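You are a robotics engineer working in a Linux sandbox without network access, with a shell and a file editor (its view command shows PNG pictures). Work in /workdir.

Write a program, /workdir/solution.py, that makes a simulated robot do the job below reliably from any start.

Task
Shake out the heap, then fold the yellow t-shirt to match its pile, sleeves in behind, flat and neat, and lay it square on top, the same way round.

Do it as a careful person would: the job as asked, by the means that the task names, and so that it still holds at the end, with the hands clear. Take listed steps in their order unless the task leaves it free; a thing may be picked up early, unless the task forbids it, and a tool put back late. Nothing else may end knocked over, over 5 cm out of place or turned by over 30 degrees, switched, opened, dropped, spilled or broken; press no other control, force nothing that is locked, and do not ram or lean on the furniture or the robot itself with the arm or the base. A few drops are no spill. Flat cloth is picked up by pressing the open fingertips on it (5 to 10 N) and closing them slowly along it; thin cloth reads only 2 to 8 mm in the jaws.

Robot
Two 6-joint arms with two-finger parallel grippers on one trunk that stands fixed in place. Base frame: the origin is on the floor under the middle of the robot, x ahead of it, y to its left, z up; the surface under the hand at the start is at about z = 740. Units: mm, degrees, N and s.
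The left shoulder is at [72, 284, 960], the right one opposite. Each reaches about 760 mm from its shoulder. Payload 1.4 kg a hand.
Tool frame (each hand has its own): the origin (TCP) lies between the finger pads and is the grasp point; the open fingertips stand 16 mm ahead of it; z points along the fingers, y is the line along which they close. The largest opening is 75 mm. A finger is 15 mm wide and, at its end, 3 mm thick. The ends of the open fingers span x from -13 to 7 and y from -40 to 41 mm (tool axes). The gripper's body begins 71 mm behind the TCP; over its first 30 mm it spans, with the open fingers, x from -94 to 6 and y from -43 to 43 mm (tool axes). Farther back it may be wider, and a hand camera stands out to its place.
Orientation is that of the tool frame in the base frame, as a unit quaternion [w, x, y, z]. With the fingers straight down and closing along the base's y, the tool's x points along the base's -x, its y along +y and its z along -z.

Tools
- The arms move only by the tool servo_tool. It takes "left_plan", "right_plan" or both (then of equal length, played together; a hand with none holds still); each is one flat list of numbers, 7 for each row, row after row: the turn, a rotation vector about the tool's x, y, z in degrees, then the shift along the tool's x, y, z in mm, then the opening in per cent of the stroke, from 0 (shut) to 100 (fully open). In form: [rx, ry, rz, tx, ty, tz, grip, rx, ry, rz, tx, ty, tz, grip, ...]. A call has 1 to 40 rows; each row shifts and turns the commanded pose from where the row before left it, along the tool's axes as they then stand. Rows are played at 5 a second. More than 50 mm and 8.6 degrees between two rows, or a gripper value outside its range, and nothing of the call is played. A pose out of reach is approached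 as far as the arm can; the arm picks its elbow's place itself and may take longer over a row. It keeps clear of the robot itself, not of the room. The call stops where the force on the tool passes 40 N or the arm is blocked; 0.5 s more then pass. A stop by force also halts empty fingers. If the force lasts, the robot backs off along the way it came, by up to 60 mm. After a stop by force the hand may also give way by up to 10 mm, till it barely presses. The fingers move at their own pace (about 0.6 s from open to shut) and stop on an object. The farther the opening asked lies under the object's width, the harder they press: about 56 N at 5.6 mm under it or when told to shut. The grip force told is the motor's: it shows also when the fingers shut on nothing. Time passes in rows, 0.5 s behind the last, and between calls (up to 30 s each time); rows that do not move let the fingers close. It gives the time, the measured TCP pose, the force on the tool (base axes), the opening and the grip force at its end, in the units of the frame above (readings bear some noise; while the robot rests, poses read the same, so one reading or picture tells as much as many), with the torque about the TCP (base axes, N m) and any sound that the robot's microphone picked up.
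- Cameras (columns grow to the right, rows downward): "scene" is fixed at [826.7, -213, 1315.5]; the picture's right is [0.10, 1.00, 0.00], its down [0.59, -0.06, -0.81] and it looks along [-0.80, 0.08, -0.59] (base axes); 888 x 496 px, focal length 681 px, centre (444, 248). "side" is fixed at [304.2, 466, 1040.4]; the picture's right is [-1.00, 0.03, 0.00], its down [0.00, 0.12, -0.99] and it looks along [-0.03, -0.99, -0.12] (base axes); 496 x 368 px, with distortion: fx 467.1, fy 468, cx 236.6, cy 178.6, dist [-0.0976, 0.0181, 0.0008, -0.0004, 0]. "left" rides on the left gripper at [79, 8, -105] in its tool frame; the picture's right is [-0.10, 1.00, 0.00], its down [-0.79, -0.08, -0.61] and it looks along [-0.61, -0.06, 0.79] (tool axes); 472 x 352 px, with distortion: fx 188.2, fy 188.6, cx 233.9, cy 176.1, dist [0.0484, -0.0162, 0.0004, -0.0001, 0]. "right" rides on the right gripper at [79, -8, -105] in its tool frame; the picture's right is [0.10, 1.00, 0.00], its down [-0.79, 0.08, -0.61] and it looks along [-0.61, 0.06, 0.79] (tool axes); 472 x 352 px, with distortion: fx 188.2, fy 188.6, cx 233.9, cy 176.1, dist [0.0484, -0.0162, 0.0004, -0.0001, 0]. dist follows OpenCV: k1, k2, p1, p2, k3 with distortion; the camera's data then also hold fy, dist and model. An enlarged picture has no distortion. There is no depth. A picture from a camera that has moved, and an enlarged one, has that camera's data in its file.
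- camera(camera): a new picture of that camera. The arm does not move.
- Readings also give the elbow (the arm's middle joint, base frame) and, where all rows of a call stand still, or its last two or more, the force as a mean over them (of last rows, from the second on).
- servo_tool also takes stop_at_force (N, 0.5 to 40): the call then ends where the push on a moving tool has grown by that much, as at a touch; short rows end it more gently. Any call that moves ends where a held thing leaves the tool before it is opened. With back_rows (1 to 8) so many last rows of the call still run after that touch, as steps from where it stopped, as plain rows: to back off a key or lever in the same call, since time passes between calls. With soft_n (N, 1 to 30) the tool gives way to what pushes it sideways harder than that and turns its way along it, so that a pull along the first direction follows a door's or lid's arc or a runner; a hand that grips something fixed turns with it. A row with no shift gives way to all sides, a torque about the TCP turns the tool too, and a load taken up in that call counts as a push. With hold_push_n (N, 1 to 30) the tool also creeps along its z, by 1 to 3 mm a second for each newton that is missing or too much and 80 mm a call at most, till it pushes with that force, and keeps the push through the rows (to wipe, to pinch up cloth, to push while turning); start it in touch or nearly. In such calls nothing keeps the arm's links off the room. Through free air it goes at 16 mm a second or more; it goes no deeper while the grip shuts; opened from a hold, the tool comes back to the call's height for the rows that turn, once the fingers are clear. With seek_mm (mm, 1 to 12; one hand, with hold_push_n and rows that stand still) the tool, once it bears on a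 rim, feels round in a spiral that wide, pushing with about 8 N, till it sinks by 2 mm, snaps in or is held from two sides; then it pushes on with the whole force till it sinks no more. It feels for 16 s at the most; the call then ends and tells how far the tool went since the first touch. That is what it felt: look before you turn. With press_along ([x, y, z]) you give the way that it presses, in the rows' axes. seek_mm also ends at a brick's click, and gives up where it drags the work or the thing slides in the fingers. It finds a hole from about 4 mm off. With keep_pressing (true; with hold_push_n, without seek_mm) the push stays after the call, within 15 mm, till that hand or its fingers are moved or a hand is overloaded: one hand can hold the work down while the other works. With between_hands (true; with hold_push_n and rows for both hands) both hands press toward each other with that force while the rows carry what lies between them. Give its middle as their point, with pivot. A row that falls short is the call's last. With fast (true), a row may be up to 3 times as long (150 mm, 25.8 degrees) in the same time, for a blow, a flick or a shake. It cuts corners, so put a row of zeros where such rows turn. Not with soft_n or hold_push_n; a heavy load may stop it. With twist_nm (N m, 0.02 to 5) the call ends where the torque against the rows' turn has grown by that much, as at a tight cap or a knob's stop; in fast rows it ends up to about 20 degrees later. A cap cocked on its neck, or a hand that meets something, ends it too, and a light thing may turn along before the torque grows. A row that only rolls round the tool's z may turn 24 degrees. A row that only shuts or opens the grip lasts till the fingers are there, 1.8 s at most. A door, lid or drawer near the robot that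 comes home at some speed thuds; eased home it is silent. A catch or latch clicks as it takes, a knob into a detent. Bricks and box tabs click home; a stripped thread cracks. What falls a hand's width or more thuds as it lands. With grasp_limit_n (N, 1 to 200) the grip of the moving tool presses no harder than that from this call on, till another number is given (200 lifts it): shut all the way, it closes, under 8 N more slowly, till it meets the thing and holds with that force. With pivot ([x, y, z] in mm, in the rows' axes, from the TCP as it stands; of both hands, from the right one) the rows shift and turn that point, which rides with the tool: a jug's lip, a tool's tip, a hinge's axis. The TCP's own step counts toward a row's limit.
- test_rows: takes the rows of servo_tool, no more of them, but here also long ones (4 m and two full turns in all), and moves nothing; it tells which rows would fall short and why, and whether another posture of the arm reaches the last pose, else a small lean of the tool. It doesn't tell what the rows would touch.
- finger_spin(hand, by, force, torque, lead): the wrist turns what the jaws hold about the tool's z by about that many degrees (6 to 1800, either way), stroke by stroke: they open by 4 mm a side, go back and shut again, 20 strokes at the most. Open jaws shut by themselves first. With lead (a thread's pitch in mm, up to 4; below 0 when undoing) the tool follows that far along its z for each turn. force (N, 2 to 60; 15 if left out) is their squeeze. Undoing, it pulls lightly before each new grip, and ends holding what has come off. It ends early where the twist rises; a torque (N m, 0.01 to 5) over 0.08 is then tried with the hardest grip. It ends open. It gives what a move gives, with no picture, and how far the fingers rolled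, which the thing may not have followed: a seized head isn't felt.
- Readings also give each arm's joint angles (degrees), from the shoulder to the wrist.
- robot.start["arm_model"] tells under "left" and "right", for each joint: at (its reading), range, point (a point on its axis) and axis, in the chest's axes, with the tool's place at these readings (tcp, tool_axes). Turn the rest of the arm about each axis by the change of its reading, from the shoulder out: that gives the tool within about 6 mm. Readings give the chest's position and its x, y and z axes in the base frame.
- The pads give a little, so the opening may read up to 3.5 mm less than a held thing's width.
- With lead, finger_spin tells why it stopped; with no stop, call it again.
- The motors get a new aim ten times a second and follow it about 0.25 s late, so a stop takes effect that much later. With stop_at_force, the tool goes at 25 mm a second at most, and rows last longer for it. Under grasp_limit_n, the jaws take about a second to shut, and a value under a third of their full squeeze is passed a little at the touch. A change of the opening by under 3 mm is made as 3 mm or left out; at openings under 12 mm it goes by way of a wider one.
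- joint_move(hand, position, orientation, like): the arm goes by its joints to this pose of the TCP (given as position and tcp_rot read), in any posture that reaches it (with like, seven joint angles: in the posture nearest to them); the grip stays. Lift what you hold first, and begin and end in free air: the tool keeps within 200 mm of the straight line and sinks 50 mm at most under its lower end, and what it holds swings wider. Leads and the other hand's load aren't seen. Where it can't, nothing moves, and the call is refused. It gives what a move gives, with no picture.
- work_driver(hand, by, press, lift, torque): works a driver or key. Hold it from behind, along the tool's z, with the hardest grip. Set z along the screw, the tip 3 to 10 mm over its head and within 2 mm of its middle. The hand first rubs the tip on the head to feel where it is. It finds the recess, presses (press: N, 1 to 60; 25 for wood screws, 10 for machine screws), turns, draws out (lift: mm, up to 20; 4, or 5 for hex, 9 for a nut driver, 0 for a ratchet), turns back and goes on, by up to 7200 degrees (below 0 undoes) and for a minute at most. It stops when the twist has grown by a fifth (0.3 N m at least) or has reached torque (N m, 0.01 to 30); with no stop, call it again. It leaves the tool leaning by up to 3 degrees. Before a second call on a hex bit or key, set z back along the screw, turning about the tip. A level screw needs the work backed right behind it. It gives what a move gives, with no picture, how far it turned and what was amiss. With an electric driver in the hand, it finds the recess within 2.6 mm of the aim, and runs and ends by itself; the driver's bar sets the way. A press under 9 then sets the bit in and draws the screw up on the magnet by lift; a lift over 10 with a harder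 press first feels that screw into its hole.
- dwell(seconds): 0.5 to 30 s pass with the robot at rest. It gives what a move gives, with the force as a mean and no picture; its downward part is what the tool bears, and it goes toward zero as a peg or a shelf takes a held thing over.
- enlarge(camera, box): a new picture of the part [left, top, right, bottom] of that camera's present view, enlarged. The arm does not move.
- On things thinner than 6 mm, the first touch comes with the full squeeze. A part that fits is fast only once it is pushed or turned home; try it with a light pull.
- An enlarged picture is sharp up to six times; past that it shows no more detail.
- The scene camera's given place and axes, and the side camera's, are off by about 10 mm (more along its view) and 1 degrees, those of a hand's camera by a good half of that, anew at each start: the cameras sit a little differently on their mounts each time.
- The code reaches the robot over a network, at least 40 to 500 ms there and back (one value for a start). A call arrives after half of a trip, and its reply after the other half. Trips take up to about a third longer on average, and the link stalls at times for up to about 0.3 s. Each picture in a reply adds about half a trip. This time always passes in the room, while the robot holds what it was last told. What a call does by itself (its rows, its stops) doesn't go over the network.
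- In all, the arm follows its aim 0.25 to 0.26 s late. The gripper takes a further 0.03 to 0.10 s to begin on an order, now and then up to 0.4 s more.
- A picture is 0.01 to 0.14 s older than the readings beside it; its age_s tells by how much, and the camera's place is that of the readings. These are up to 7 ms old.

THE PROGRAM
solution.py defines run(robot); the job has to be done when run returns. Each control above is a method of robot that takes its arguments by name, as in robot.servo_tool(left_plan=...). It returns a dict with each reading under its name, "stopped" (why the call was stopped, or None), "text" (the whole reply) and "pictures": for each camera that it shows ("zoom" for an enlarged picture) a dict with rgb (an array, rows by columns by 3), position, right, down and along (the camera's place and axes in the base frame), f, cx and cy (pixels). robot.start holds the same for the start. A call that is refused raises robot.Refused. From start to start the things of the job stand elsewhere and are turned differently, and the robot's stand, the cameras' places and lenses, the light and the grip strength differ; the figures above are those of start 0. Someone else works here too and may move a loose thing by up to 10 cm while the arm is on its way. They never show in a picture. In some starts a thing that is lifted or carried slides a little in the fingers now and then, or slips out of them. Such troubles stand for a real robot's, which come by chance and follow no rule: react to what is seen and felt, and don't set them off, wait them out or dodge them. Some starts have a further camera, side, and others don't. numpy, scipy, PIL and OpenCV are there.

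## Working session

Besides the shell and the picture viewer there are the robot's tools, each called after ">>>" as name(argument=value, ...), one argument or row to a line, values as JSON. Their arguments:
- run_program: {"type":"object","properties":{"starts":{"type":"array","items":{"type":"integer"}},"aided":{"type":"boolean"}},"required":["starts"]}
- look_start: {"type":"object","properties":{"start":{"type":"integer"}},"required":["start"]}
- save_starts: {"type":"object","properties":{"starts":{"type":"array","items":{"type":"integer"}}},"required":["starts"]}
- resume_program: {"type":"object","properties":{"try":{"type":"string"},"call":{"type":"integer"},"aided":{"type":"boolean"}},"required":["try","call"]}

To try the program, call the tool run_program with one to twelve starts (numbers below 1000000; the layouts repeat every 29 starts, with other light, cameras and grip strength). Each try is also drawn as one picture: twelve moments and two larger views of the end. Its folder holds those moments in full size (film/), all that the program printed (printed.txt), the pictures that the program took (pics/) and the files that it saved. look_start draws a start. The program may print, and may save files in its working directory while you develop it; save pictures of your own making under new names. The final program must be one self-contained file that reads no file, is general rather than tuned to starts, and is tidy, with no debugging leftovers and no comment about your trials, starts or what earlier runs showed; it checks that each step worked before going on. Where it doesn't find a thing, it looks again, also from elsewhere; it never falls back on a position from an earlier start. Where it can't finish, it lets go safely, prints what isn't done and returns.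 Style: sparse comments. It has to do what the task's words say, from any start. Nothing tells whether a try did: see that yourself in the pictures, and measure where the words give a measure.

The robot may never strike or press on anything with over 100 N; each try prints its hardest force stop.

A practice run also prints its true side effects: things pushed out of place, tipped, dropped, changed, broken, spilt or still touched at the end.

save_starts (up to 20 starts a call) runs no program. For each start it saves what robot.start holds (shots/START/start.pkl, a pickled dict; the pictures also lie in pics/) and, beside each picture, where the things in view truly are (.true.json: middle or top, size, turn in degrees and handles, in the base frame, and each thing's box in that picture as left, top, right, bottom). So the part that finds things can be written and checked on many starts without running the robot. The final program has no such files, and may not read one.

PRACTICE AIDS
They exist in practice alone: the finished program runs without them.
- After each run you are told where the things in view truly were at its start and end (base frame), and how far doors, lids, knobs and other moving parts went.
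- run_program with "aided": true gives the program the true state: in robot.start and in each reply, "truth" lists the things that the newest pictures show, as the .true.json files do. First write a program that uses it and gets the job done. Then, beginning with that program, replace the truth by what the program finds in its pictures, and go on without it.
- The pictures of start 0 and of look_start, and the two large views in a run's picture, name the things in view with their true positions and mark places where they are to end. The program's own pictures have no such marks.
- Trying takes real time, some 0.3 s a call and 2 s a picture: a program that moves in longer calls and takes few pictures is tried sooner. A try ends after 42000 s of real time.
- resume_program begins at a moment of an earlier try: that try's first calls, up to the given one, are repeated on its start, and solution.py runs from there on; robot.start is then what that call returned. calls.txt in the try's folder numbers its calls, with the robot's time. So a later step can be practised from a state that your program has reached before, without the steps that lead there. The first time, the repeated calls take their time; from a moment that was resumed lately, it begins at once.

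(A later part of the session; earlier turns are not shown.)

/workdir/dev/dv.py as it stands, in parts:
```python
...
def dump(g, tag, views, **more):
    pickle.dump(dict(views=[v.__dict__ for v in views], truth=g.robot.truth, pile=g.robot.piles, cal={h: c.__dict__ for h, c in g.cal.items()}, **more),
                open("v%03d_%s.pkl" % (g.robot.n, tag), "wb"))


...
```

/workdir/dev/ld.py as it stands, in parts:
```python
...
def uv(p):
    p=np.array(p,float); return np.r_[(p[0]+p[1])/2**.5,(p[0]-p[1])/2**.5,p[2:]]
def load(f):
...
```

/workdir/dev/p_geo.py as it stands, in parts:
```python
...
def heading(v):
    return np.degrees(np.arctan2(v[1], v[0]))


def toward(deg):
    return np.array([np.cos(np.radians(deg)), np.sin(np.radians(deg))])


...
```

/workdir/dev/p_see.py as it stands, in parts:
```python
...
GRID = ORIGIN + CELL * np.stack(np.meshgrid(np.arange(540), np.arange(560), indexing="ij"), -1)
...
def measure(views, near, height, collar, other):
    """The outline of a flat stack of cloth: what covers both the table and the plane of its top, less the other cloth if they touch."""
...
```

```bash
cd /workdir/dev && cat dv.py; cat offall.py; cat off.py; cat judge.py
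```

```text
# ================================================================ dev only
import pickle, time, base64, zlib, os
np.set_printoptions(precision=0, suppress=True, linewidth=200)
LATER = 0
LOG = open("log.txt", "w", buffering=1)
T0 = time.time()


def say(*a):
    print(*a, file=LOG)


def tab(u, v, z):
    return np.array([(u + v) / 2 ** .5, (u - v) / 2 ** .5, z])


def uv(p):
    p = np.array(p, float)
    return np.r_[(p[0] + p[1]) / 2 ** .5, (p[0] - p[1]) / 2 ** .5, p[2:]]


STAND = {s: (0, 0) for s in range(29)}
for ss, d in [((6, 16, 26, 27), (0, 50)), ((1, 8, 28), (50, 0)), ((2, 10), (-50, 50)), ((5,), (-50, 100)), ((19, 21), (-100, 50))]:
    for s in ss:
        STAND[s] = d


class Proxy:
    def __init__(self, robot, count=0):
        self.r, self.n, self.start, self.Refused = robot, count, robot.start, robot.Refused
        self.t = robot.start["time"]
        self.truth = {}
        self.piles = None
        self.both = []
        self.take(robot.start)

    def take(self, r):
        piles = [t for t in r.get("truth", []) if "folded" in t["name"]]
        if piles:
            self.piles = max(piles, key=lambda t: t["centre"][2])
            self.both = piles
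        for t in r.get("truth", []):
            self.truth[t["name"]] = t

    @property
    def shirt(self):
        return self.truth.get("yellow t-shirt")

    def __getattr__(self, name):
        f = getattr(self.r, name)

        def call(**kw):
            t0 = time.time()
            r = f(**kw)
            self.n += 1
            self.take(r)
            if "time" in r:
                self.t = r["time"]
            for l in r.get("text", "").split("\n"):
                if "out of reach" in l or "leant" in l:
                    say("   !! call", self.n, l[:170])
            if r.get("stopped"):
                say("   !! call", self.n, name, "stopped:", r["stopped"])
            return r
        return call


def show(g, tag, *hands):
    for h in hands or ["right"]:
        say("%-8s #%d t=%.1f %s" % (tag, g.robot.n, g.robot.t, h[0]), "uv", uv(g.position(h)), "err", uv(g.reading(h)[0] - g.command[h][0]),
            "F", uv(g.force(h)), "open", g.opening(h), "st", g.target(h)[1])


def show_truth(g, tag):
    t = g.robot.shirt
    if t:
        say("==", tag, "#%d" % g.robot.n, "t=%.0f" % g.robot.t, "top", t.get("top_z"), "open", t.get("lies_open"))


def dump(g, tag, views, **more):
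    pickle.dump(dict(views=[v.__dict__ for v in views], truth=g.robot.truth, pile=g.robot.piles, cal={h: c.__dict__ for h, c in g.cal.items()}, **more),
                open("v%03d_%s.pkl" % (g.robot.n, tag), "wb"))


def packed(v):
    return ("@" + type(v).__name__, v.__dict__) if isinstance(v, (Box, Shape)) else v


def unpacked(v):
    if isinstance(v, tuple) and v and isinstance(v[0], str) and v[0].startswith("@"):
        o = object.__new__(globals()[v[0][1:]])
        o.__dict__.update(v[1])
        return o
    return v


def checkpoint(g, **more):
    state = {k: packed(v) for k, v in g.__dict__.items() if k not in ("robot", "last", "cal", "views")}
    data = dict(n=g.robot.n, start=g.robot.number, rig=state, cal={h: c.__dict__ for h, c in g.cal.items()}, truth=g.robot.truth, piles=g.robot.piles,
                last={k: v for k, v in g.last.items() if k not in ("pictures", "arm_model")}, more={k: packed(v) for k, v in more.items()})
    data = pickle.dumps(data)
    if not FAKE:
        open("c%03d.pkl" % g.robot.n, "wb").write(zlib.compress(data))


def begin(robot):
    if RESUME is None:
        p = Proxy(robot)
        p.number = which(robot)
        return Job(p), {}
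    c = pickle.loads(zlib.decompress(base64.b64decode(RESUME)))
    p = Proxy(robot, c["n"])
    p.number = c["start"]
    p.truth = {**c["truth"], **p.truth}
    p.piles = p.piles or c["piles"]
    p.start = c["last"]
    g = Job(p)
    g.__dict__.update({k: unpacked(v) for k, v in c["rig"].items()})
    for h in g.cal:
        g.cal[h].__dict__.update(c["cal"][h])
    return g, {k: unpacked(v) for k, v in c["more"].items()}


def which(robot):
    table = {0: [270.4, -22.9, 985.1, 264.1, -293.0, 982.9], 1: [272.0, -12.9, 985.1, 293.8, -356.4, 983.1], 2: [269.3, -33.0, 985.1, 318.3, -431.6, 983.5], 3: [302.5, 302.1, 981.9, 263.9, -291.6, 982.4], 4: [271.3, -16.7, 985.3, 262.5, -293.9, 982.7], 5: [305.7, 297.9, 982.8, 280.9, -393.2, 983.1], 6: [269.6, -38.9, 985.6, 261.9, -296.2, 983.0], 7: [272.3, -7.2, 985.1, 242.2, -308.6, 1024.0], 8: [271.4, 11.7, 984.9, 280.1, -277.0, 1032.7], 9: [271.4, 1.0, 985.1, 264.3, -290.9, 982.4], 10: [270.7, -20.7, 985.3, 301.9, -360.0, 983.1], 11: [302.8, 299.7, 982.5, 289.8, -335.6, 983.4], 12: [270.1, -32.7, 985.9, 332.1, -344.9, 984.2], 13: [305.6, 301.1, 982.8, 261.7, -361.6, 982.5], 14: [271.6, -1.0, 984.9, 238.6, -362.8, 982.5], 15: [269.9, -14.0, 984.9, 268.6, -288.4, 1009.7], 16: [271.8, -19.9, 985.8, 253.1, -300.3, 1007.7], 17: [271.5, -20.0, 985.6, 266.0, -383.9, 982.8], 18: [272.0, -2.7, 985.1, 249.2, -304.0, 982.5], 19: [274.4, -46.9, 985.1, 323.9, -392.4, 983.3], 20: [271.8, -31.2, 985.5, 328.2, -380.2, 983.2], 21: [305.8, 297.9, 983.9, 331.4, -370.6, 983.3], 22: [271.6, -0.5, 984.9, 245.4, -373.8, 982.6], 23: [269.1, -39.0, 985.7, 280.1, -357.4, 982.8], 24: [272.4, -19.5, 985.5, 270.3, -323.3, 982.4], 25: [305.5, 300.0, 982.4, 279.1, -435.8, 982.9], 26: [270.7, -21.7, 986.0, 247.5, -304.4, 982.6], 27: [270.0, -33.1, 985.9, 244.1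, -372.9, 1005.3], 28: [273.0, -19.0, 985.2, 301.4, -407.8, 983.2]}
    key = np.array(robot.start["left_position"] + robot.start["right_position"])
    return min(table, key=lambda s: np.linalg.norm(key - table[s]))


FAKE = os.getcwd().startswith("/tmp/fake")


def T(u, v):
    return tab(u, v, 0)[:2]


def H(du, dv):
    return heading(T(du, dv))


def note(g, tag, *what):
    if tag == "views":
        if not FAKE:
            dump(g, what[0], what[1])
        t = g.robot.shirt or {}
        say("==", what[0], "#%d t=%.0f real %.0f" % (g.robot.n, g.robot.t, time.time() - T0), "top", t.get("top_z"), "open", t.get("lies_open"),
            *[(*uv(t["centre"][:2]).round().astype(int).tolist(), round((-45 - t["yaw"]) % 360)) for t in g.robot.both if what[0] == "find"])
    elif tag == "snap":
        if not FAKE:
            g.robot.camera(camera="scene")
    elif tag == "checkpoint":
        checkpoint(g)
    elif tag == "box":
        b = what[0]
        say("    box", uv(b.middle), "theta %.0f" % ((45 - heading(b.collar)) % 360), b.size, "fill %.2f" % b.fill)
    elif what and all(isinstance(w, str) and w in BASE for w in what):
        show(g, tag, *what)
    else:
        say("   ", tag, *[np.round(w, 2) if isinstance(w, (float, np.floating)) else np.array(w) if isinstance(w, list) else w for w in what])


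Hands.note = note


import traceback
_plan=Rig.plan
def plan(g,paths,speed,turn):
    try: return _plan(g,paths,speed,turn)
    except Stopped:
        say('CLOSE',[f.name for f in traceback.extract_stack()[-5:-1]],'gap now',gap(g.command))
        for h in BASE: say('   now',h,uv(g.target(h)[0]),g.target(h)[1])
        for h in paths:
            for pt in paths[h]: say('    ',h,None if pt[0] is None else uv(pt[0]),pt[1])
        raise
Rig.plan=plan
from off import *
# offall.py batch which...: which = pack, stack, end
ims=[]
for r in sorted(glob.glob('/workdir/runs/%s'%sys.argv[1]),key=lambda d:int(d.split('start')[1])):
    run=r.split('/')[-1]; PP=pairs(run); last=[n for n,h,f in pics(run) if h=='left'][-1]
    k=next((i for i,(n,V) in enumerate(PP) if n>last),len(PP)-1); txt=run
    for w in sys.argv[2:]:
        (n,V),z={'home':(PP[0],40),'pile':(PP[k-2],40),'pack':(PP[k-1],30),'stack':(PP[k],86),'end':(PP[-1],86)}[w]
        a=aimpoint(V); b=None
        try:
            b=measure(V,a,z,None,NONE); a=b.middle; txt+=' | %s %s %.0f %s %.2f'%(w,uv(b.middle).round(),(45-heading(b.collar))%360,b.size.round(),b.fill)
        except Failed as e: txt+=' | ?'
        if w in('home','pile'): continue
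        c=uv(a); im,pt=tmosaic(V,int(c[0]-130),int(c[0]+130),int(c[1]-130),int(c[1]+130),1,740+z*.8)
        if b: cv2.polylines(im,[np.array([pt(b.place(i*b.size[0]/2,j*b.size[1]/2)) for i,j in((1,1),(1,-1),(-1,-1),(-1,1))])],True,(255,0,0))
        cv2.putText(im,'%s %s'%(run[9:],w),(3,14),0,.5,(255,0,0),1); ims.append(im[:259,:259])
    print(txt,'pushes back',len(PP)-1-k)
sheet(ims,6,'a')
from ld import *
import json
def pics(run):
    out=[]
    for f in sorted(glob.glob('/workdir/runs/%s/pics/*.json'%run),key=lambda f:int(f.split('/')[-1].split('_')[0])):
        n,h=f.split('/')[-1][:-5].split('_')[:2]
        if int(n)==0 or h not in BASE: continue
        out.append((int(n),h,f))
    return out
def getview(f,h):
    j=json.load(open(f)); j['rgb']=cv2.imread(f[:-4]+'png')[...,::-1]
    return View(j,h)
def cals(run):
    c='/tmp/cal_%s.pkl'%run
    cal={h:Calibration(h) for h in BASE}
    if os.path.exists(c):
        for h,d in pickle.load(open(c,'rb')).items(): cal[h].__dict__.update(d)
    else:
        calibrate(cal,[getview(f,h) for n,h,f in pics(run)[:20]])
        pickle.dump({h:k.__dict__ for h,k in cal.items()},open(c,'wb'))
    return cal
def pairs(run):
    """inspect pairs: two right views, two numbers apart, at the same radius"""
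    cal=cals(run); P=[p for p in pics(run)[20:] if p[1]=='right']; out=[]
    R=[np.linalg.norm(np.array(json.load(open(f))['position'][:2])-BASE['right'][:2]) for n,h,f in P]
    XY=[np.array(json.load(open(f))['position']) for n,h,f in P]
    for i in range(len(P)-1):
        if P[i+1][0]-P[i][0]<=3 and abs(R[i]-R[i+1])<8 and np.linalg.norm(XY[i]-XY[i+1])>25 and XY[i][2]>1050 and (not out or out[-1][0]!=P[i-1][0]):
            out.append((P[i][0],[cal['right'].correct(getview(f,h)) for n,h,f in P[i:i+2]]))
    return out
NONE=np.zeros(GRID.shape[:2],bool)
def aimpoint(V):
    c=(V[0].p+V[1].p)[:2]/2-BASE['right'][:2]
    return BASE['right'][:2]+unit(c)*np.interp(np.linalg.norm(c)+82,[190,370,540],[270,460,790])
if __name__=='__main__':
    run=sys.argv[1]; PP=pairs(run); ims=[]
    for n,V in PP[:1]+PP[-int(sys.argv[2]):]:
        a=aimpoint(V); z=40 if n==PP[0][0] else float(sys.argv[3])
        try:
            b=measure(V,a,z,None,NONE); a=b.middle; print(n,uv(b.middle),'theta %.0f'%((45-heading(b.collar))%360),b.size,'%.2f'%b.fill)
        except Failed as e: print(n,e)
        c=uv(a); im,pt=tmosaic(V,int(c[0]-150),int(c[0]+150),int(c[1]-150),int(c[1]+150),1,740+z*.8)
        cv2.putText(im,str(n),(3,14),0,.5,(255,0,0),1); ims.append(im[:299,:299])
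    sheet(ims,5,'a')
import sys,glob,pickle,numpy as np
np.set_printoptions(precision=0,suppress=True,linewidth=200)
for g in sys.argv[1:]:
  for r in sorted(glob.glob('/workdir/runs/'+g),key=lambda d:int(d.split('start')[1])):
    fs=sorted(glob.glob(r+'/v*.pkl'),key=lambda f:int(f.split('/v')[-1].split('_')[0]))
    if not fs: continue
    d=pickle.load(open(fs[-1],'rb')); t,p=d['truth']['yellow t-shirt'],d['pile']
    if t['centre'][2]<785: print(r[14:],'not stacked'); continue
    a=np.radians(p['yaw']+90); k=np.array([np.cos(a),np.sin(a)]); M=np.array([[-k[1],k[0]],k])
    loc=lambda q:(np.array(q)[...,:2]-p['centre'][:2])@M.T
    C=loc(t['corners']); C=C[np.argsort(np.arctan2(C[:,1],C[:,0]))]
    lo,hi=C.min(0),C.max(0)
    print(r[14:].ljust(12),'size',hi-lo-[180,199],'edges out',np.r_[-lo[0]-90,hi[0]-90,-lo[1]-99.5,hi[1]-99.5],'corners in',(np.abs(C)-[90,99.5]).ravel(),'mid',loc(t['centre']),'neck',loc(t['neck']),t['neck'][2]-781,'top',t['top_z']-781,t['lies_open'])
```

```bash
cd /workdir/dev && cat > pushfit.py <<'EOF'
import glob,re,sys,numpy as np
np.set_printoptions(precision=0,suppress=True,linewidth=200)
def data(globs):
  D=[]
  for g in globs:
    for r in sorted(glob.glob('/workdir/runs/'+g)):
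      try: L=open(r+'/log.txt').read().split('\n')
      except: continue
      P=lambda l:np.array([[int(x) for x in m] for m in re.findall(r'\((-?\d+), (-?\d+), (-?\d+)\)',l)])
      last=None;push=None;st=False;box=None
      for l in L:
        if l.startswith('== find'):
            p=P(l); st=float(re.search(r'top (\S+)',l)[1])>805
            if push is not None and len(p)==2 and last is not None and len(last)==2: D.append((r[14:],st,last,push,p,box))
            push=None; last=p
        elif l.startswith('    box'):
            m=re.search(r'\[(.*?)\] theta (\d+) \[(.*?)\]',l); box=np.r_[np.array(m[1].split(),float),float(m[2]),np.array(m[3].split(),float)]
        elif l.startswith('    push'):
            m=re.findall(r'\[(.*?)\]',l); push=np.r_[np.array(m[0].split(),float),np.array(m[1].split(),float),float(l.split()[-1])%360]
  return D
if __name__=='__main__':
  for r,st,a,push,b,box in data(sys.argv[1:]):
    if not st: continue
    w=lambda x:(x+180)%360-180
    print(r.ljust(12),push[:3],'from',a.mean(0),'meas-true',box[:2]-a.mean(0)[:2],round(w(box[2]-a[:,2].mean())),'model',push[3:5]-box[:2],round(w(push[5]-box[2])),'got',(b-a).mean(0))
EOF
python3 pushfit.py '076_*' '077_*' '080_*' | sort -k2,3 | cut -c1-150
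```

```text
076_start33  [  0. -18. 105.] from [438. 512.  84.] meas-true [-10. -10.] -6 model [44. 95.] -18 got [ 43.  69. -30.]
077_start51  [  0.  18. 120.] from [375. 488. 113.] meas-true [ -1. -22.] -86 model [92. 76.] 20 got [96. 48.  4.]
077_start51  [  0. -54.  90.] from [317. 466. 146.] meas-true [ -3. -26.] -86 model [77. 42.] -47 got [ 58.  22. -34.]
077_start74  [  0. -18.  60.] from [406. 640.  79.] meas-true [-9. -2.] 0 model [20. 56.] -10 got [ 20.  47. -10.]
077_start74  [  0. -45. 105.] from [401. 594. 104.] meas-true [-6.  2.] 4 model [ 20. 100.] -45 got [  5.  47. -25.]
077_start77  [  0. -36.  30.] from [452. 602.  88.] meas-true [14. -8.] 2 model [ 6. 30.] -10 got [  8.  20. -10.]
077_start79  [  0. -54.  30.] from [362. 662. 115.] meas-true [1. 0.] -2 model [-3. 30.] -15 got [ 0. 16. -8.]
080_start62  [  0. -27.  60.] from [442. 551.  72.] meas-true [-4. -7.] 2 model [28. 53.] -16 got [ 24.  42. -14.]
080_start80  [  0. -36.  30.] from [448. 530.  66.] meas-true [ -3. -28.] 0 model [18. 24.] -10 got [ 9. 15. -8.]
080_start80  [  0. -45.  60.] from [434. 504.  80.] meas-true [ -2. -33.] 0 model [29. 52.] -26 got [ 14.  26. -15.]
080_start83  [  0. -27.  90.] from [430. 553.  80.] meas-true [21. -7.] 0 model [39. 80.] -23 got [ 34.  64. -21.]
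076_start30  [  1. -45. 150.] from [359. 554. 160.] meas-true [-12.   8.] -6 model [129.  59.] -65 got [114.  48. -78.]
076_start30  [  1. -54.  90.] from [336. 528. 174.] meas-true [-12.   4.] -4 model [58. 66.] -47 got [ 24.  27. -14.]
076_start33  [  1. -54. 135.] from [324. 464. 159.] meas-true [-3. -0.] -1 model [115.  53.] -70 got [114.  49. -76.]
076_start34  [  1. -45. 150.] from [338. 568. 148.] meas-true [-10.  -5.] 2 model [132.  51.] -65 got [114.  30. -71.]
076_start36  [  1. -36. 105.] from [311. 472. 169.] meas-true [-5.  5.] 0 model [59. 84.] -37 got [ 56.  66. -48.]
076_start36  [  1. -45.  60.] from [431. 600. 143.] meas-true [-3. 10.] 0 model [50. 33.] -26 got [ 44.  28. -31.]
076_start40  [  1.  54. 105.] from [322. 455.  98.] meas-true [-14. -22.] -1 model [75. 69.] 55 got [82. 56. 50.]
076_start40  [  1. -18. 165.] from [364. 522. 119.] meas-true [-18. -10.] 4 model [156.  45.] -28 got [150.  42. -32.]
076_start40  [  1. -27. 120.] from [293. 458. 149.] meas-true [-23. -28.] 5 model [84. 83.] -31 got [ 71.  63. -30.]
076_start41  [  1. -54.  75.] from [384. 490. 136.] meas-true [-4. -8.] 1 model [70. 24.] -40 got [ 70.  28. -43.]
076_start41  [  1. -54. 120.] from [362. 469. 155.] meas-true [ -8. -17.] 5 model [99. 57.] -63 got [ 22.  20. -19.]
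076_start43  [  1. -36. 225.] from [302. 467. 158.] meas-true [ -2. -21.] 6 model [182. 101.] -79 got [172.  77. -81.]
076_start46  [  1. -45. 105.] from [406. 496. 150.] meas-true [-20.  -4.] 10 model [77. 67.] -46 got [ 64.  38. -48.]
076_start46  [  1. -45. 150.] from [390. 466. 170.] meas-true [-18. -18.] 10 model [ 90. 110.] -65 got [ 16.  30. -20.]
076_start47  [  1. -54.  90.] from [376. 492. 142.] meas-true [-14.   2.] 6 model [79. 38.] -47 got [ 71.  31. -50.]
076_start47  [  1. -54. 135.] from [352. 457. 170.] meas-true [-16. -13.] 4 model [97. 82.] -71 got [ 24.  35. -27.]
076_start55  [  1.  -9. 120.] from [310. 510. 154.] meas-true [-12. -12.] -2 model [70. 98.] -10 got [ 75.  72. -27.]
076_start55  [  1. -45.  90.] from [386. 582. 126.] meas-true [-8. -0.] -2 model [87. 12.] -39 got [ 79.  12. -45.]
076_start57  [  1. -36. 150.] from [366. 466. 140.] meas-true [-14.   2.] 4 model [134.  57.] -52 got [130.  45. -58.]
077_start51  [  1. -54. 135.] from [314. 464. 150.] meas-true [ -3. -26.] 2 model [120.  41.] -70 got [ 3.  2. -3.]
077_start52  [  1.  -9. 120.] from [388. 532. 104.] meas-true [ 0. -9.] 3 model [118.  23.] -10 got [108.  42.   6.]
077_start52  [  1. -54. 105.] from [312. 482. 164.] meas-true [ -1. -12.] 0 model [80. 62.] -54 got [ 76.  50. -60.]
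077_start53  [  1. -54.  90.] from [349. 492. 156.] meas-true [14. 18.] -4 model [76. 44.] -47 got [ 76.  48. -55.]
077_start56  [  1. -54. 135.] from [350. 559. 157.] meas-true [-10. -13.] 0 model [117.  49.] -71 got [114.  42. -73.]
077_start58  [  1.   0. 150.] from [307. 456. 161.] meas-true [-15. -14.] 0 model [ 49. 142.] 0 got [ 42. 137.   0.]
077_start58  [  1. -45. 150.] from [350. 592. 161.] meas-true [-10.  -0.] -1 model [122.  73.] -65 got [130.  86. -61.]
077_start59  [  1. -54. 120.] from [380. 592. 156.] meas-true [ 8. -2.] 2 model [102.  52.] -63 got [107.  50. -64.]
077_start74  [  1. -54. 120.] from [325. 534. 172.] meas-true [-15.  -8.] 1 model [84. 78.] -63 got [ 76.  59. -68.]
077_start75  [  1. -54. 105.] from [391. 476. 171.] meas-true [ -3. -10.] 0 model [71. 72.] -55 got [ 68.  65. -60.]
077_start77  [  1. -54.  30.] from [378. 574. 128.] meas-true [ 4. 16.] -6 model [29.  9.] -15 got [ 35.  20. -23.]
077_start77  [  1. -54.  30.] from [414. 594. 106.] meas-true [12.  3.] 0 model [29.  0.] -16 got [ 38.   8. -17.]
077_start77  [  1. -54.  90.] from [309. 526. 166.] meas-true [ 0. 10.] -4 model [66. 58.] -47 got [ 70.  47. -38.]
077_start78  [  1. -54. 150.] from [304. 469. 159.] meas-true [0. 1.] -1 model [129.  49.] -78 got [126.  48. -81.]
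077_start79  [  1.   0. 105.] from [340. 656.  93.] meas-true [-7. -4.] -2 model [105.   2.] 0 got [88. 21. 13.]
077_start79  [  1. -54. 120.] from [296. 583. 184.] meas-true [-0.  2.] -2 model [70. 90.] -63 got [ 66.  79. -69.]
080_start60  [  1. -54.  75.] from [360. 598. 165.] meas-true [-32.  -8.] -3 model [52. 51.] -39 got [ 40.  36. -46.]
080_start61  [  1.  -9. 105.] from [394. 531. 102.] meas-true [16. 10.] 0 model [104.  11.] -9 got [106.  32.   4.]
080_start61  [  1. -54. 120.] from [308. 461. 170.] meas-true [10. 14.] 0 model [87. 74.] -63 got [ 86.  70. -67.]
080_start62  [  1. -54. 165.] from [306. 508. 163.] meas-true [-6.  1.] 0 model [140.  55.] -86 got [135.  43. -90.]
080_start63  [  1. -54. 135.] from [344. 563. 164.] meas-true [-0. -3.] 0 model [111.  61.] -71 got [109.  56. -74.]
080_start64  [  1. -45.  90.] from [296. 532. 192.] meas-true [ -5. -20.] -3 model [26. 85.] -39 got [ 16.  86. -38.]
080_start64  [  1. -45. 135.] from [312. 618. 154.] meas-true [ -6. -14.] 0 model [115.  60.] -59 got [112.  64. -62.]
080_start66  [  1. -54. 120.] from [388. 515. 140.] meas-true [6. 5.] -4 model [113.  12.] -63 got [124.  26. -66.]
080_start68  [  1. -54. 135.] from [320. 556. 162.] meas-true [-8.  4.] 4 model [108.  66.] -71 got [ 98.  46. -68.]
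080_start70  [  1. -54. 120.] from [341. 480. 146.] meas-true [-15. -10.] 2 model [107.  38.] -63 got [ 96.  20. -67.]
080_start72  [  1. -45. 195.] from [324. 476. 168.] meas-true [  2. -22.] 0 model [155.  86.] -84 got [160.  88. -84.]
080_start80  [  1. -54. 120.] from [326. 475. 144.] meas-true [ -2. -29.] 0 model [110.  28.] -63 got [108.  29. -63.]
080_start80  [  1. -54. 135.] from [312. 462. 156.] meas-true [ -0. -34.] 2 model [116.  53.] -70 got [ 13.  13. -12.]
080_start83  [  1. -54. 165.] from [304. 498. 168.] meas-true [ 8. 10.] 0 model [135.  65.] -86 got [126.  54. -88.]
080_start85  [  1. -54. 150.] from [345. 540. 165.] meas-true [ -7. -16.] 0 model [123.  64.] -78 got [126.  64. -76.]
076_start30  [  2. -36.  75.] from [285. 545. 188.] meas-true [-15.  -1.] -2 model [ 72. -16.] -26 got [ 50. -18. -14.]
076_start34  [  2. -54.  45.] from [301. 578. 170.] meas-true [ -8. -12.] 2 model [ 40. -21.] -23 got [ 38. -10. -22.]
076_start41  [  2. -54.  30.] from [334. 474. 173.] meas-true [ -6. -22.] 1 model [ 28. -11.] -15 got [ 29.  -4. -18.]
076_start57  [  2. -45.  75.] from [300. 498. 172.] meas-true [-14.  -6.] 4 model [ 66. -34.] -33 got [ 66. -31. -32.]
077_start53  [  2. -45.  30.] from [321. 498. 172.] meas-true [12. 16.] -2 model [ 28. -11.] -13 got [ 28.  -5. -16.]
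077_start53  [  2. -54.  45.] from [296. 519. 176.] meas-true [12. 17.] 0 model [ 41. -18.] -23 got [ 24. -22.  -5.]
077_start56  [  2. -54.  45.] from [306. 560. 181.] meas-true [ -8. -16.] 1 model [ 43. -14.] -23 got [ 43.  -0. -24.]
077_start59  [  2. -36. 135.] from [243. 594. 202.] meas-true [ 6. -2.] -1 model [130. -18.] -47 got [137.  -3. -46.]
080_start60  [  2. -54.  75.] from [300. 622. 191.] meas-true [-34. -14.] 2 model [ 71. -19.] -40 got [ 60. -25. -26.]
080_start63  [  2. -45.  60.] from [306. 586. 176.] meas-true [-1. -4.] 0 model [ 54. -24.] -26 got [ 38. -24. -13.]
080_start66  [  2. -36. 135.] from [263. 560. 185.] meas-true [0. 8.] 1 model [121. -52.] -47 got [126. -46. -46.]
080_start68  [  2. -54.  45.] from [285. 554. 182.] meas-true [-7.  0.] 6 model [ 43. -10.] -23 got [ 34.   2. -20.]
080_start70  [  2. -54.  45.] from [302. 492. 170.] meas-true [-13. -22.] 2 model [ 40. -21.] -24 got [ 39. -13. -24.]
080_start85  [  2. -54.  45.] from [300. 536. 190.] meas-true [ -6. -17.] 0 model [44. -7.] -23 got [ 44.   4. -24.]
076_start33  [ 0. 36. 30.] from [482. 582.  54.] meas-true [-14. -12.] -6 model [16. 25.] 10 got [ 5. 10.  4.]
076_start43  [ 0.  0. 30.] from [473. 544.  78.] meas-true [ -2. -24.] 2 model [ 6. 30.] 0 got [ 6. 27.  4.]
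076_start55  [ 0. -9. 45.] from [464. 595.  82.] meas-true [ -0. -17.] 4 model [ 6. 44.] -4 got [ 8. 36.  2.]
077_start51  [ 0. 54. 30.] from [470. 536. 116.] meas-true [  4. -20.] -84 model [20. 23.] 16 got [19.  9. 10.]
077_start77  [ 0.  0. 30.] from [460. 623.  78.] meas-true [ 10. -11.] -2 model [ 7. 29.] 0 got [ 6. 22.  1.]
077_start77  [ 0. -9. 30.] from [466. 646.  80.] meas-true [ 10. -10.] 0 model [ 8. 29.] -3 got [ 5. 22. -1.]
080_start70  [ 0. 18. 30.] from [436. 500.  80.] meas-true [ -2. -18.] -2 model [ 3. 30.] 5 got [ 0. 32. 11.]
076_start36  [ 1. 27. 90.] from [368. 538. 121.] meas-true [2. 7.] 0 model [61. 65.] 23 got [64. 62. 22.]
077_start77  [ 1. 27. 45.] from [380. 693.  74.] meas-true [-3. -8.] -2 model [45. -6.] 11 got [30. -6. 14.]
080_start60  [ 1. -9. 75.] from [378. 618.  96.] meas-true [-14. -12.] 0 model [75.  2.] -7 got [72. 13.  1.]
080_start68  [ 1.  9. 45.] from [398. 590.  82.] meas-true [-6.  0.] -2 model [45. -5.] 3 got [35.  2.  8.]
076_start46  [ 2.  0. 90.] from [318. 466. 168.] meas-true [-22. -17.] 10 model [90. -3.] 0 got [72. -0.  2.]
076_start47  [ 2.  0. 60.] from [298. 463. 167.] meas-true [-16. -12.] 5 model [59. -8.] 0 got [53. -6.  2.]
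077_start75  [ 2. -9. 75.] from [318. 481. 178.] meas-true [-2. -9.] -2 model [ 74. -11.] -6 got [74. -6. -6.]
```

```bash
cd /workdir/dev && python3 off.py 086_start108 5 86 && cp ../v/a.jpg ../v/b.jpg && python3 off.py 086_start106 9 86 && python3 -c "
import cv2,numpy as np
a=cv2.imread('/workdir/v/a.jpg');b=cv2.imread('/workdir/v/b.jpg');cv2.imwrite('/workdir/v/a.jpg',np.vstack([a,b]))"; ls ../runs/086_start106 ../runs/086_start106/film
```

```text
53 [333.8 654.5] theta 90 [164.  192.9] 0.94
317 [ 27.1 506.9] theta 192 [147.7 162.6] 0.95
327 [262.9 557.8] theta 182 [145.  146.8] 0.97
331 [ 26.9 507. ] theta 192 [148.  162.3] 0.95
345 [263.9 567.6] theta 185 [172.7 184.5] 0.94
354 [365.  650.7] theta 119 [195.8 180.5] 0.91
55 [381.3 688.4] theta 72 [164.6 195. ] 0.94
314 [335.9 680.4] theta 166 [130.9 148.8] 0.97
322 [361.4 686.7] theta 179 [132.5 144.7] 0.96
331 [375.5 692.3] theta 180 [131.5 142.8] 0.98
335 [  7.3 530.2] theta 189 [149.3 163.5] 0.90
345 [243.2 582.9] theta 182 [142.6 151.7] 0.97
349 [  7.5 528.2] theta 191 [149.7 163. ] 0.90
363 [242.6 599.1] theta 172 [180.3 185.9] 0.90
372 [347.5 647.6] theta 128 [200.4 176.6] 0.88
380 [409.5 665.2] theta 113 [203.9 178.5] 0.89
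../runs/086_start106:
calls.txt
film
film.png
pics
printed.txt
solution.py

../runs/086_start106/film:
00_0s.png
01_25s.png
02_49s.png
03_91s.png
04_117s.png
05_144s.png
06_182s.png
07_230s.png
08_285s.png
09_375s.png
10_463s.png
11_550s.png
```

View /workdir/v/a.jpg

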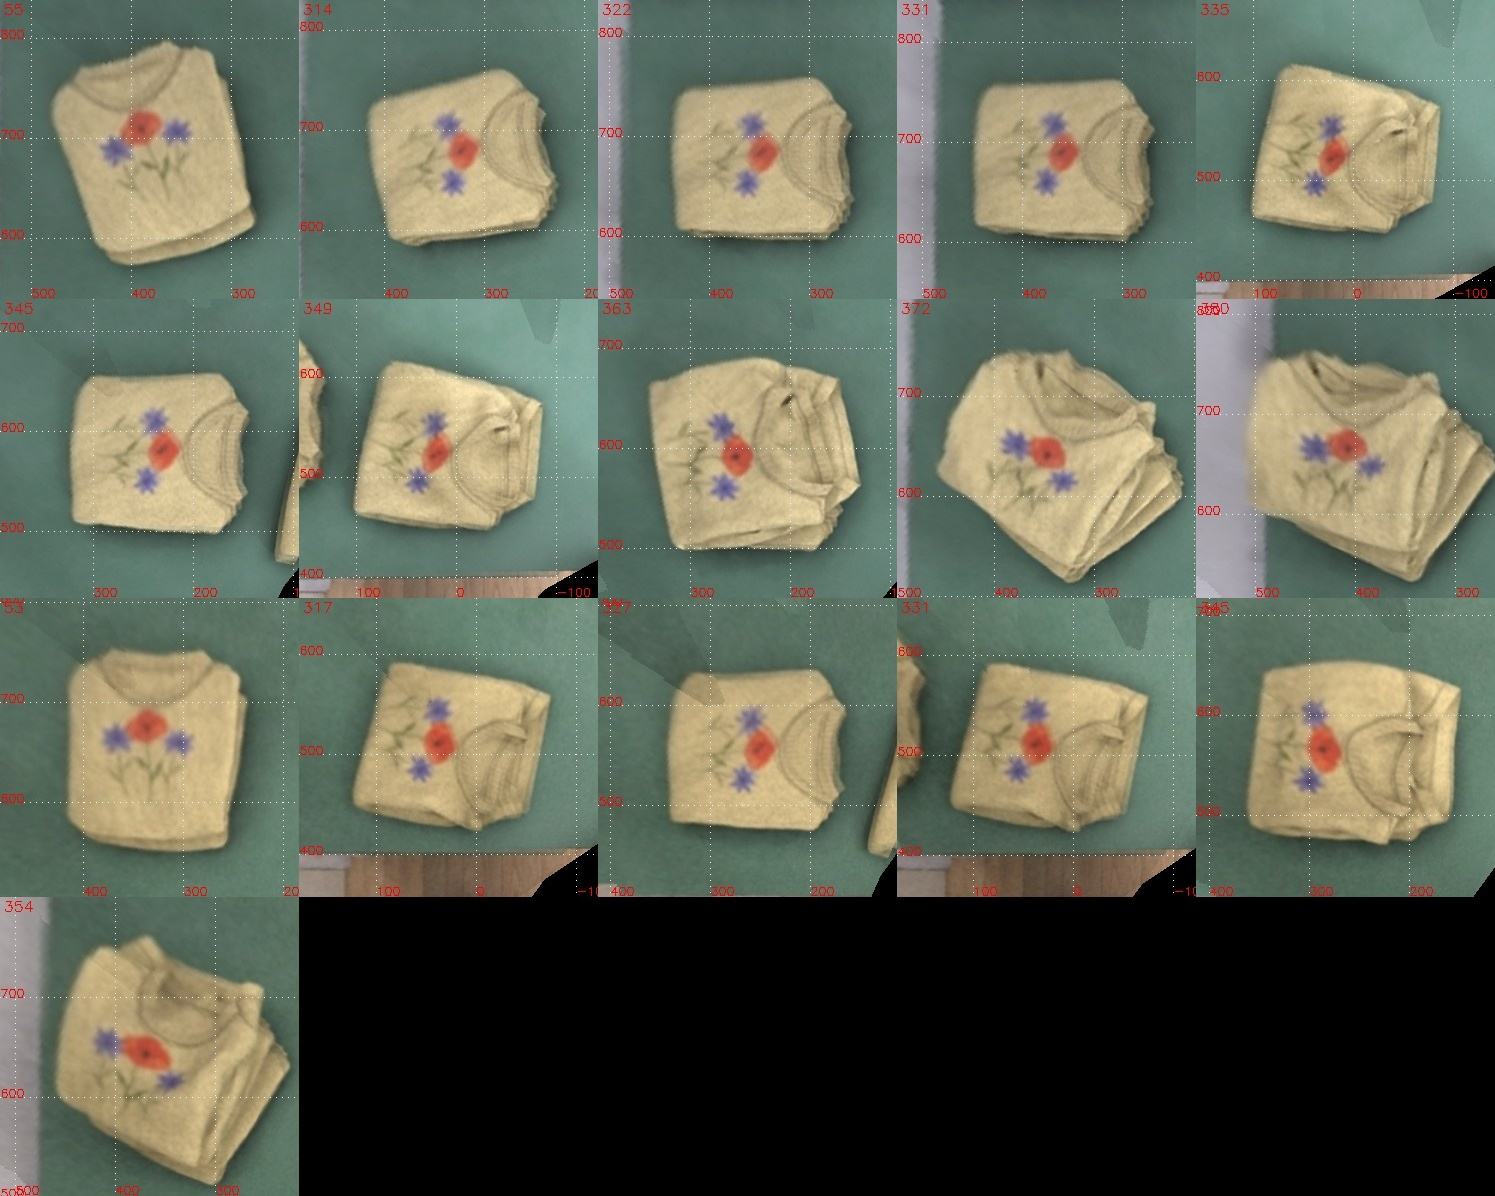

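View /workdir/runs/086_start106/film.png

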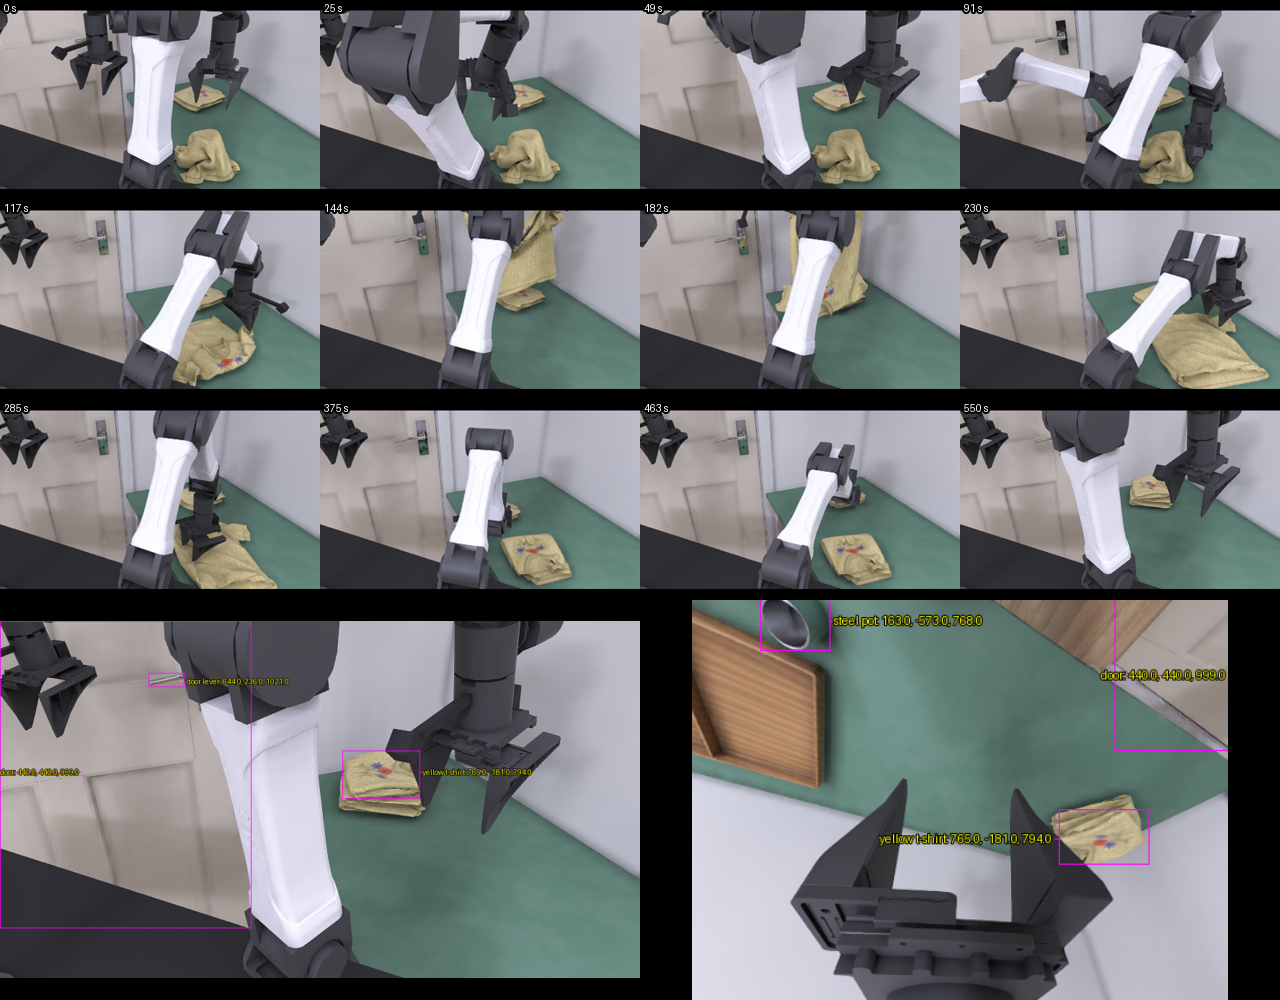

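```bash
cd /workdir/dev && cat ld.py | head -40; cat > pushfit2.py <<'EOF'
from ld import *
import re
from multiprocessing import Pool
NONE=np.zeros(GRID.shape[:2],bool)
def one(r):
    out=[]
    L=open(r+'/log.txt').read().split('\n')
    P=lambda l:np.array([[int(x) for x in m] for m in re.findall(r'\((-?\d+), (-?\d+), (-?\d+)\)',l)])
    push=fin=None
    for i,l in enumerate(L):
        if l.startswith('    push'): push=np.array(re.findall(r'\[(.*?)\]',l)[0].split(),float)
        elif l.startswith('pushed'): fin=np.array(re.findall(r'\[(.*?)\]',l)[0].split(),float)
        elif l.startswith('== find'):
            st=float(re.search(r'top (\S+)',l)[1])>805; n=int(re.search(r'#(\d+)',l)[1])
            m=re.search(r'\[(.*?)\] theta (\d+)',L[i+1])
            if m and (st or not out):
                xy=np.array(m[1].split(),float); xy=np.array([xy[0]+xy[1],xy[0]-xy[1]])/2**.5
                d=pickle.load(open(r+'/v%03d_find.pkl'%n,'rb')); V=[]
                for q in d['views']:
                    v=object.__new__(View); v.__dict__.update(q); V.append(v)
                B={}
                for z in ((72,86,100) if st else (40,)):
                    b=measure(V,xy,z,toward(45-float(m[2])),NONE); B[z]=np.r_[uv(b.middle),(45-heading(b.collar))%360,b.size]
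                out.append(dict(run=r[14:],st=st,push=push,fin=fin,true=P(l),B=B))
            push=fin=None
    return out
if __name__=='__main__':
    R=sum((sorted(glob.glob('/workdir/runs/'+g)) for g in sys.argv[1:]),[])
    pickle.dump(Pool(4).map(one,R),open('/tmp/pf.pkl','wb'))
EOF
nproc; time python3 pushfit2.py '076_*' '077_*' '080_*'
```

```text
import pickle,glob,os,sys
import numpy as np, cv2
from vis import sheet
src=''.join(open('/workdir/dev/'+f).read() for f in ('p_geo.py','p_rig.py','p_see.py','p_hands.py','p_job.py') if os.path.exists('/workdir/dev/'+f))
exec(compile(src,'lib','exec'))
np.set_printoptions(precision=1,suppress=True,linewidth=200)
def tab(u,v,z=740): return np.array([(u+v)/2**.5,(u-v)/2**.5,z])
def uv(p):
    p=np.array(p,float); return np.r_[(p[0]+p[1])/2**.5,(p[0]-p[1])/2**.5,p[2:]]
def load(f):
    d=pickle.load(open(f,'rb'))
    cal={}
    for h,c in d['cal'].items():
        cal[h]=Calibration(h); cal[h].__dict__.update(c)
        if 'gripper' in c: cal[h].clear=ndimage.binary_erosion(~c['gripper'],iterations=4)
    V=[]
    old=cal['right'].x[12]>.2 and 'gripper' in d['cal']['right']
    if old:
        X=pickle.load(open('/workdir/dev/newcal.pkl','rb'))[int(f.split('start')[1].split('/')[0])]
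        for h in cal: cal[h].x=X[h]
    for x in d['views']:
        v=View.__new__(View); v.__dict__.update(x); V.append(v)
        if old: cal[v.hand].correct(v)
        if not hasattr(v,'clear'):
            v.clear=cal[v.hand].clear
    for v in V:
        if getattr(v,'colour',None) is None: v.colour=table_colour([w for w in V if w.hand==v.hand],v.clear) if not any(getattr(w,'colour',None) is not None and w.hand==v.hand for w in V) else [w.colour for w in V if getattr(w,'colour',None) is not None and w.hand==v.hand][0]
    d['views']=V; d['cal']=cal
    return d
def tmosaic(views,u0=-250,u1=620,v0=280,v1=980,s=1.5,z=743):
    # table frame picture: u to the left, v upward (as the robot sees it)
    Vv,U=np.meshgrid(np.arange(v1,v0,-s),np.arange(u1,u0,-s),indexing='ij')
    P=np.stack([(U+Vv)/2**.5,(U-Vv)/2**.5,U*0+z],-1)
    out=np.zeros(U.shape+(3,),np.float32); W=np.zeros(U.shape,np.float32)
    for v in views:
        px=v.project(P).astype(np.float32)
        im=cv2.remap(v.rgb,px[...,0],px[...,1],cv2.INTER_LINEAR).astype(np.float32)
        ok=cv2.remap(v.clear.astype(np.uint8),px[...,0],px[...,1],cv2.INTER_NEAREST)>0
        d=P-v.p; r=np.linalg.norm(d,axis=-1)
        w=ok*((-d[...,2]/r)**2*400/r*(v.K[0,0]/188)**.3)**20
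2
real	0m45.857s
user	1m20.473s
sys	0m4.930s
```

```bash
cd /workdir/dev && cat > pushfit3.py <<'EOF'
import pickle,numpy as np
np.set_printoptions(precision=0,suppress=True,linewidth=200)
D=pickle.load(open('/tmp/pf.pkl','rb'))
w=lambda x:(x+180)%360-180
for z in (72,86,100):
    E=[];S=[]
    for R in D:
        if len(R)<3 or len(R[0]['true'])<2 or len(R[-1]['true'])<2: continue
        E.append(R[-1]['B'][z][:3]-R[0]['B'][40][:3]-(R[-1]['true']-R[0]['true']).mean(0)); S.append(np.r_[R[1]['B'][z][3:],R[-1]['B'][z][3:]])
    E=np.array(E); print(z,'end bias',np.median(E,0),np.median(abs(E-np.median(E,0)),0)*1.5,'size',np.median(S,0))
z=86
for side in (0,1,2):
    for R in D:
        for a,b in zip(R[1:],R[2:]):
            if b['push'] is None or b['fin'] is None or b['push'][0]!=side: continue
            B=b['B'][z]; f=np.exp(1j*np.radians(B[2]-90*side)); q=((b['fin'][0]-B[0])+1j*(b['fin'][1]-B[1]))/f
            if side!=1 or b['push'][1]>-40 or 1: print(side,b['run'].ljust(12),b['push'][1:],'gap',round(-q.real-R[0]['B'][40][4-side%2]/2),'lever',round(-q.imag-[-10,8,0][side]),'reach',round(np.hypot(b['fin'][0]+170,b['fin'][1]-255)),'turn',round(w(B[2]-a['B'][z][2])),'of',round(np.degrees(b['push'][1]*b['push'][2]/77**2)))
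EOF
python3 pushfit3.py
```

```text
Traceback (most recent call last):
  File "/workdir/dev/pushfit3.py", line 9, in <module>
    E.append(R[-1]['B'][z][:3]-R[0]['B'][40][:3]-(R[-1]['true']-R[0]['true']).mean(0)); S.append(np.r_[R[1]['B'][z][3:],R[-1]['B'][z][3:]])
                               ~~~~~~~~~^^^^
KeyError: 40
```

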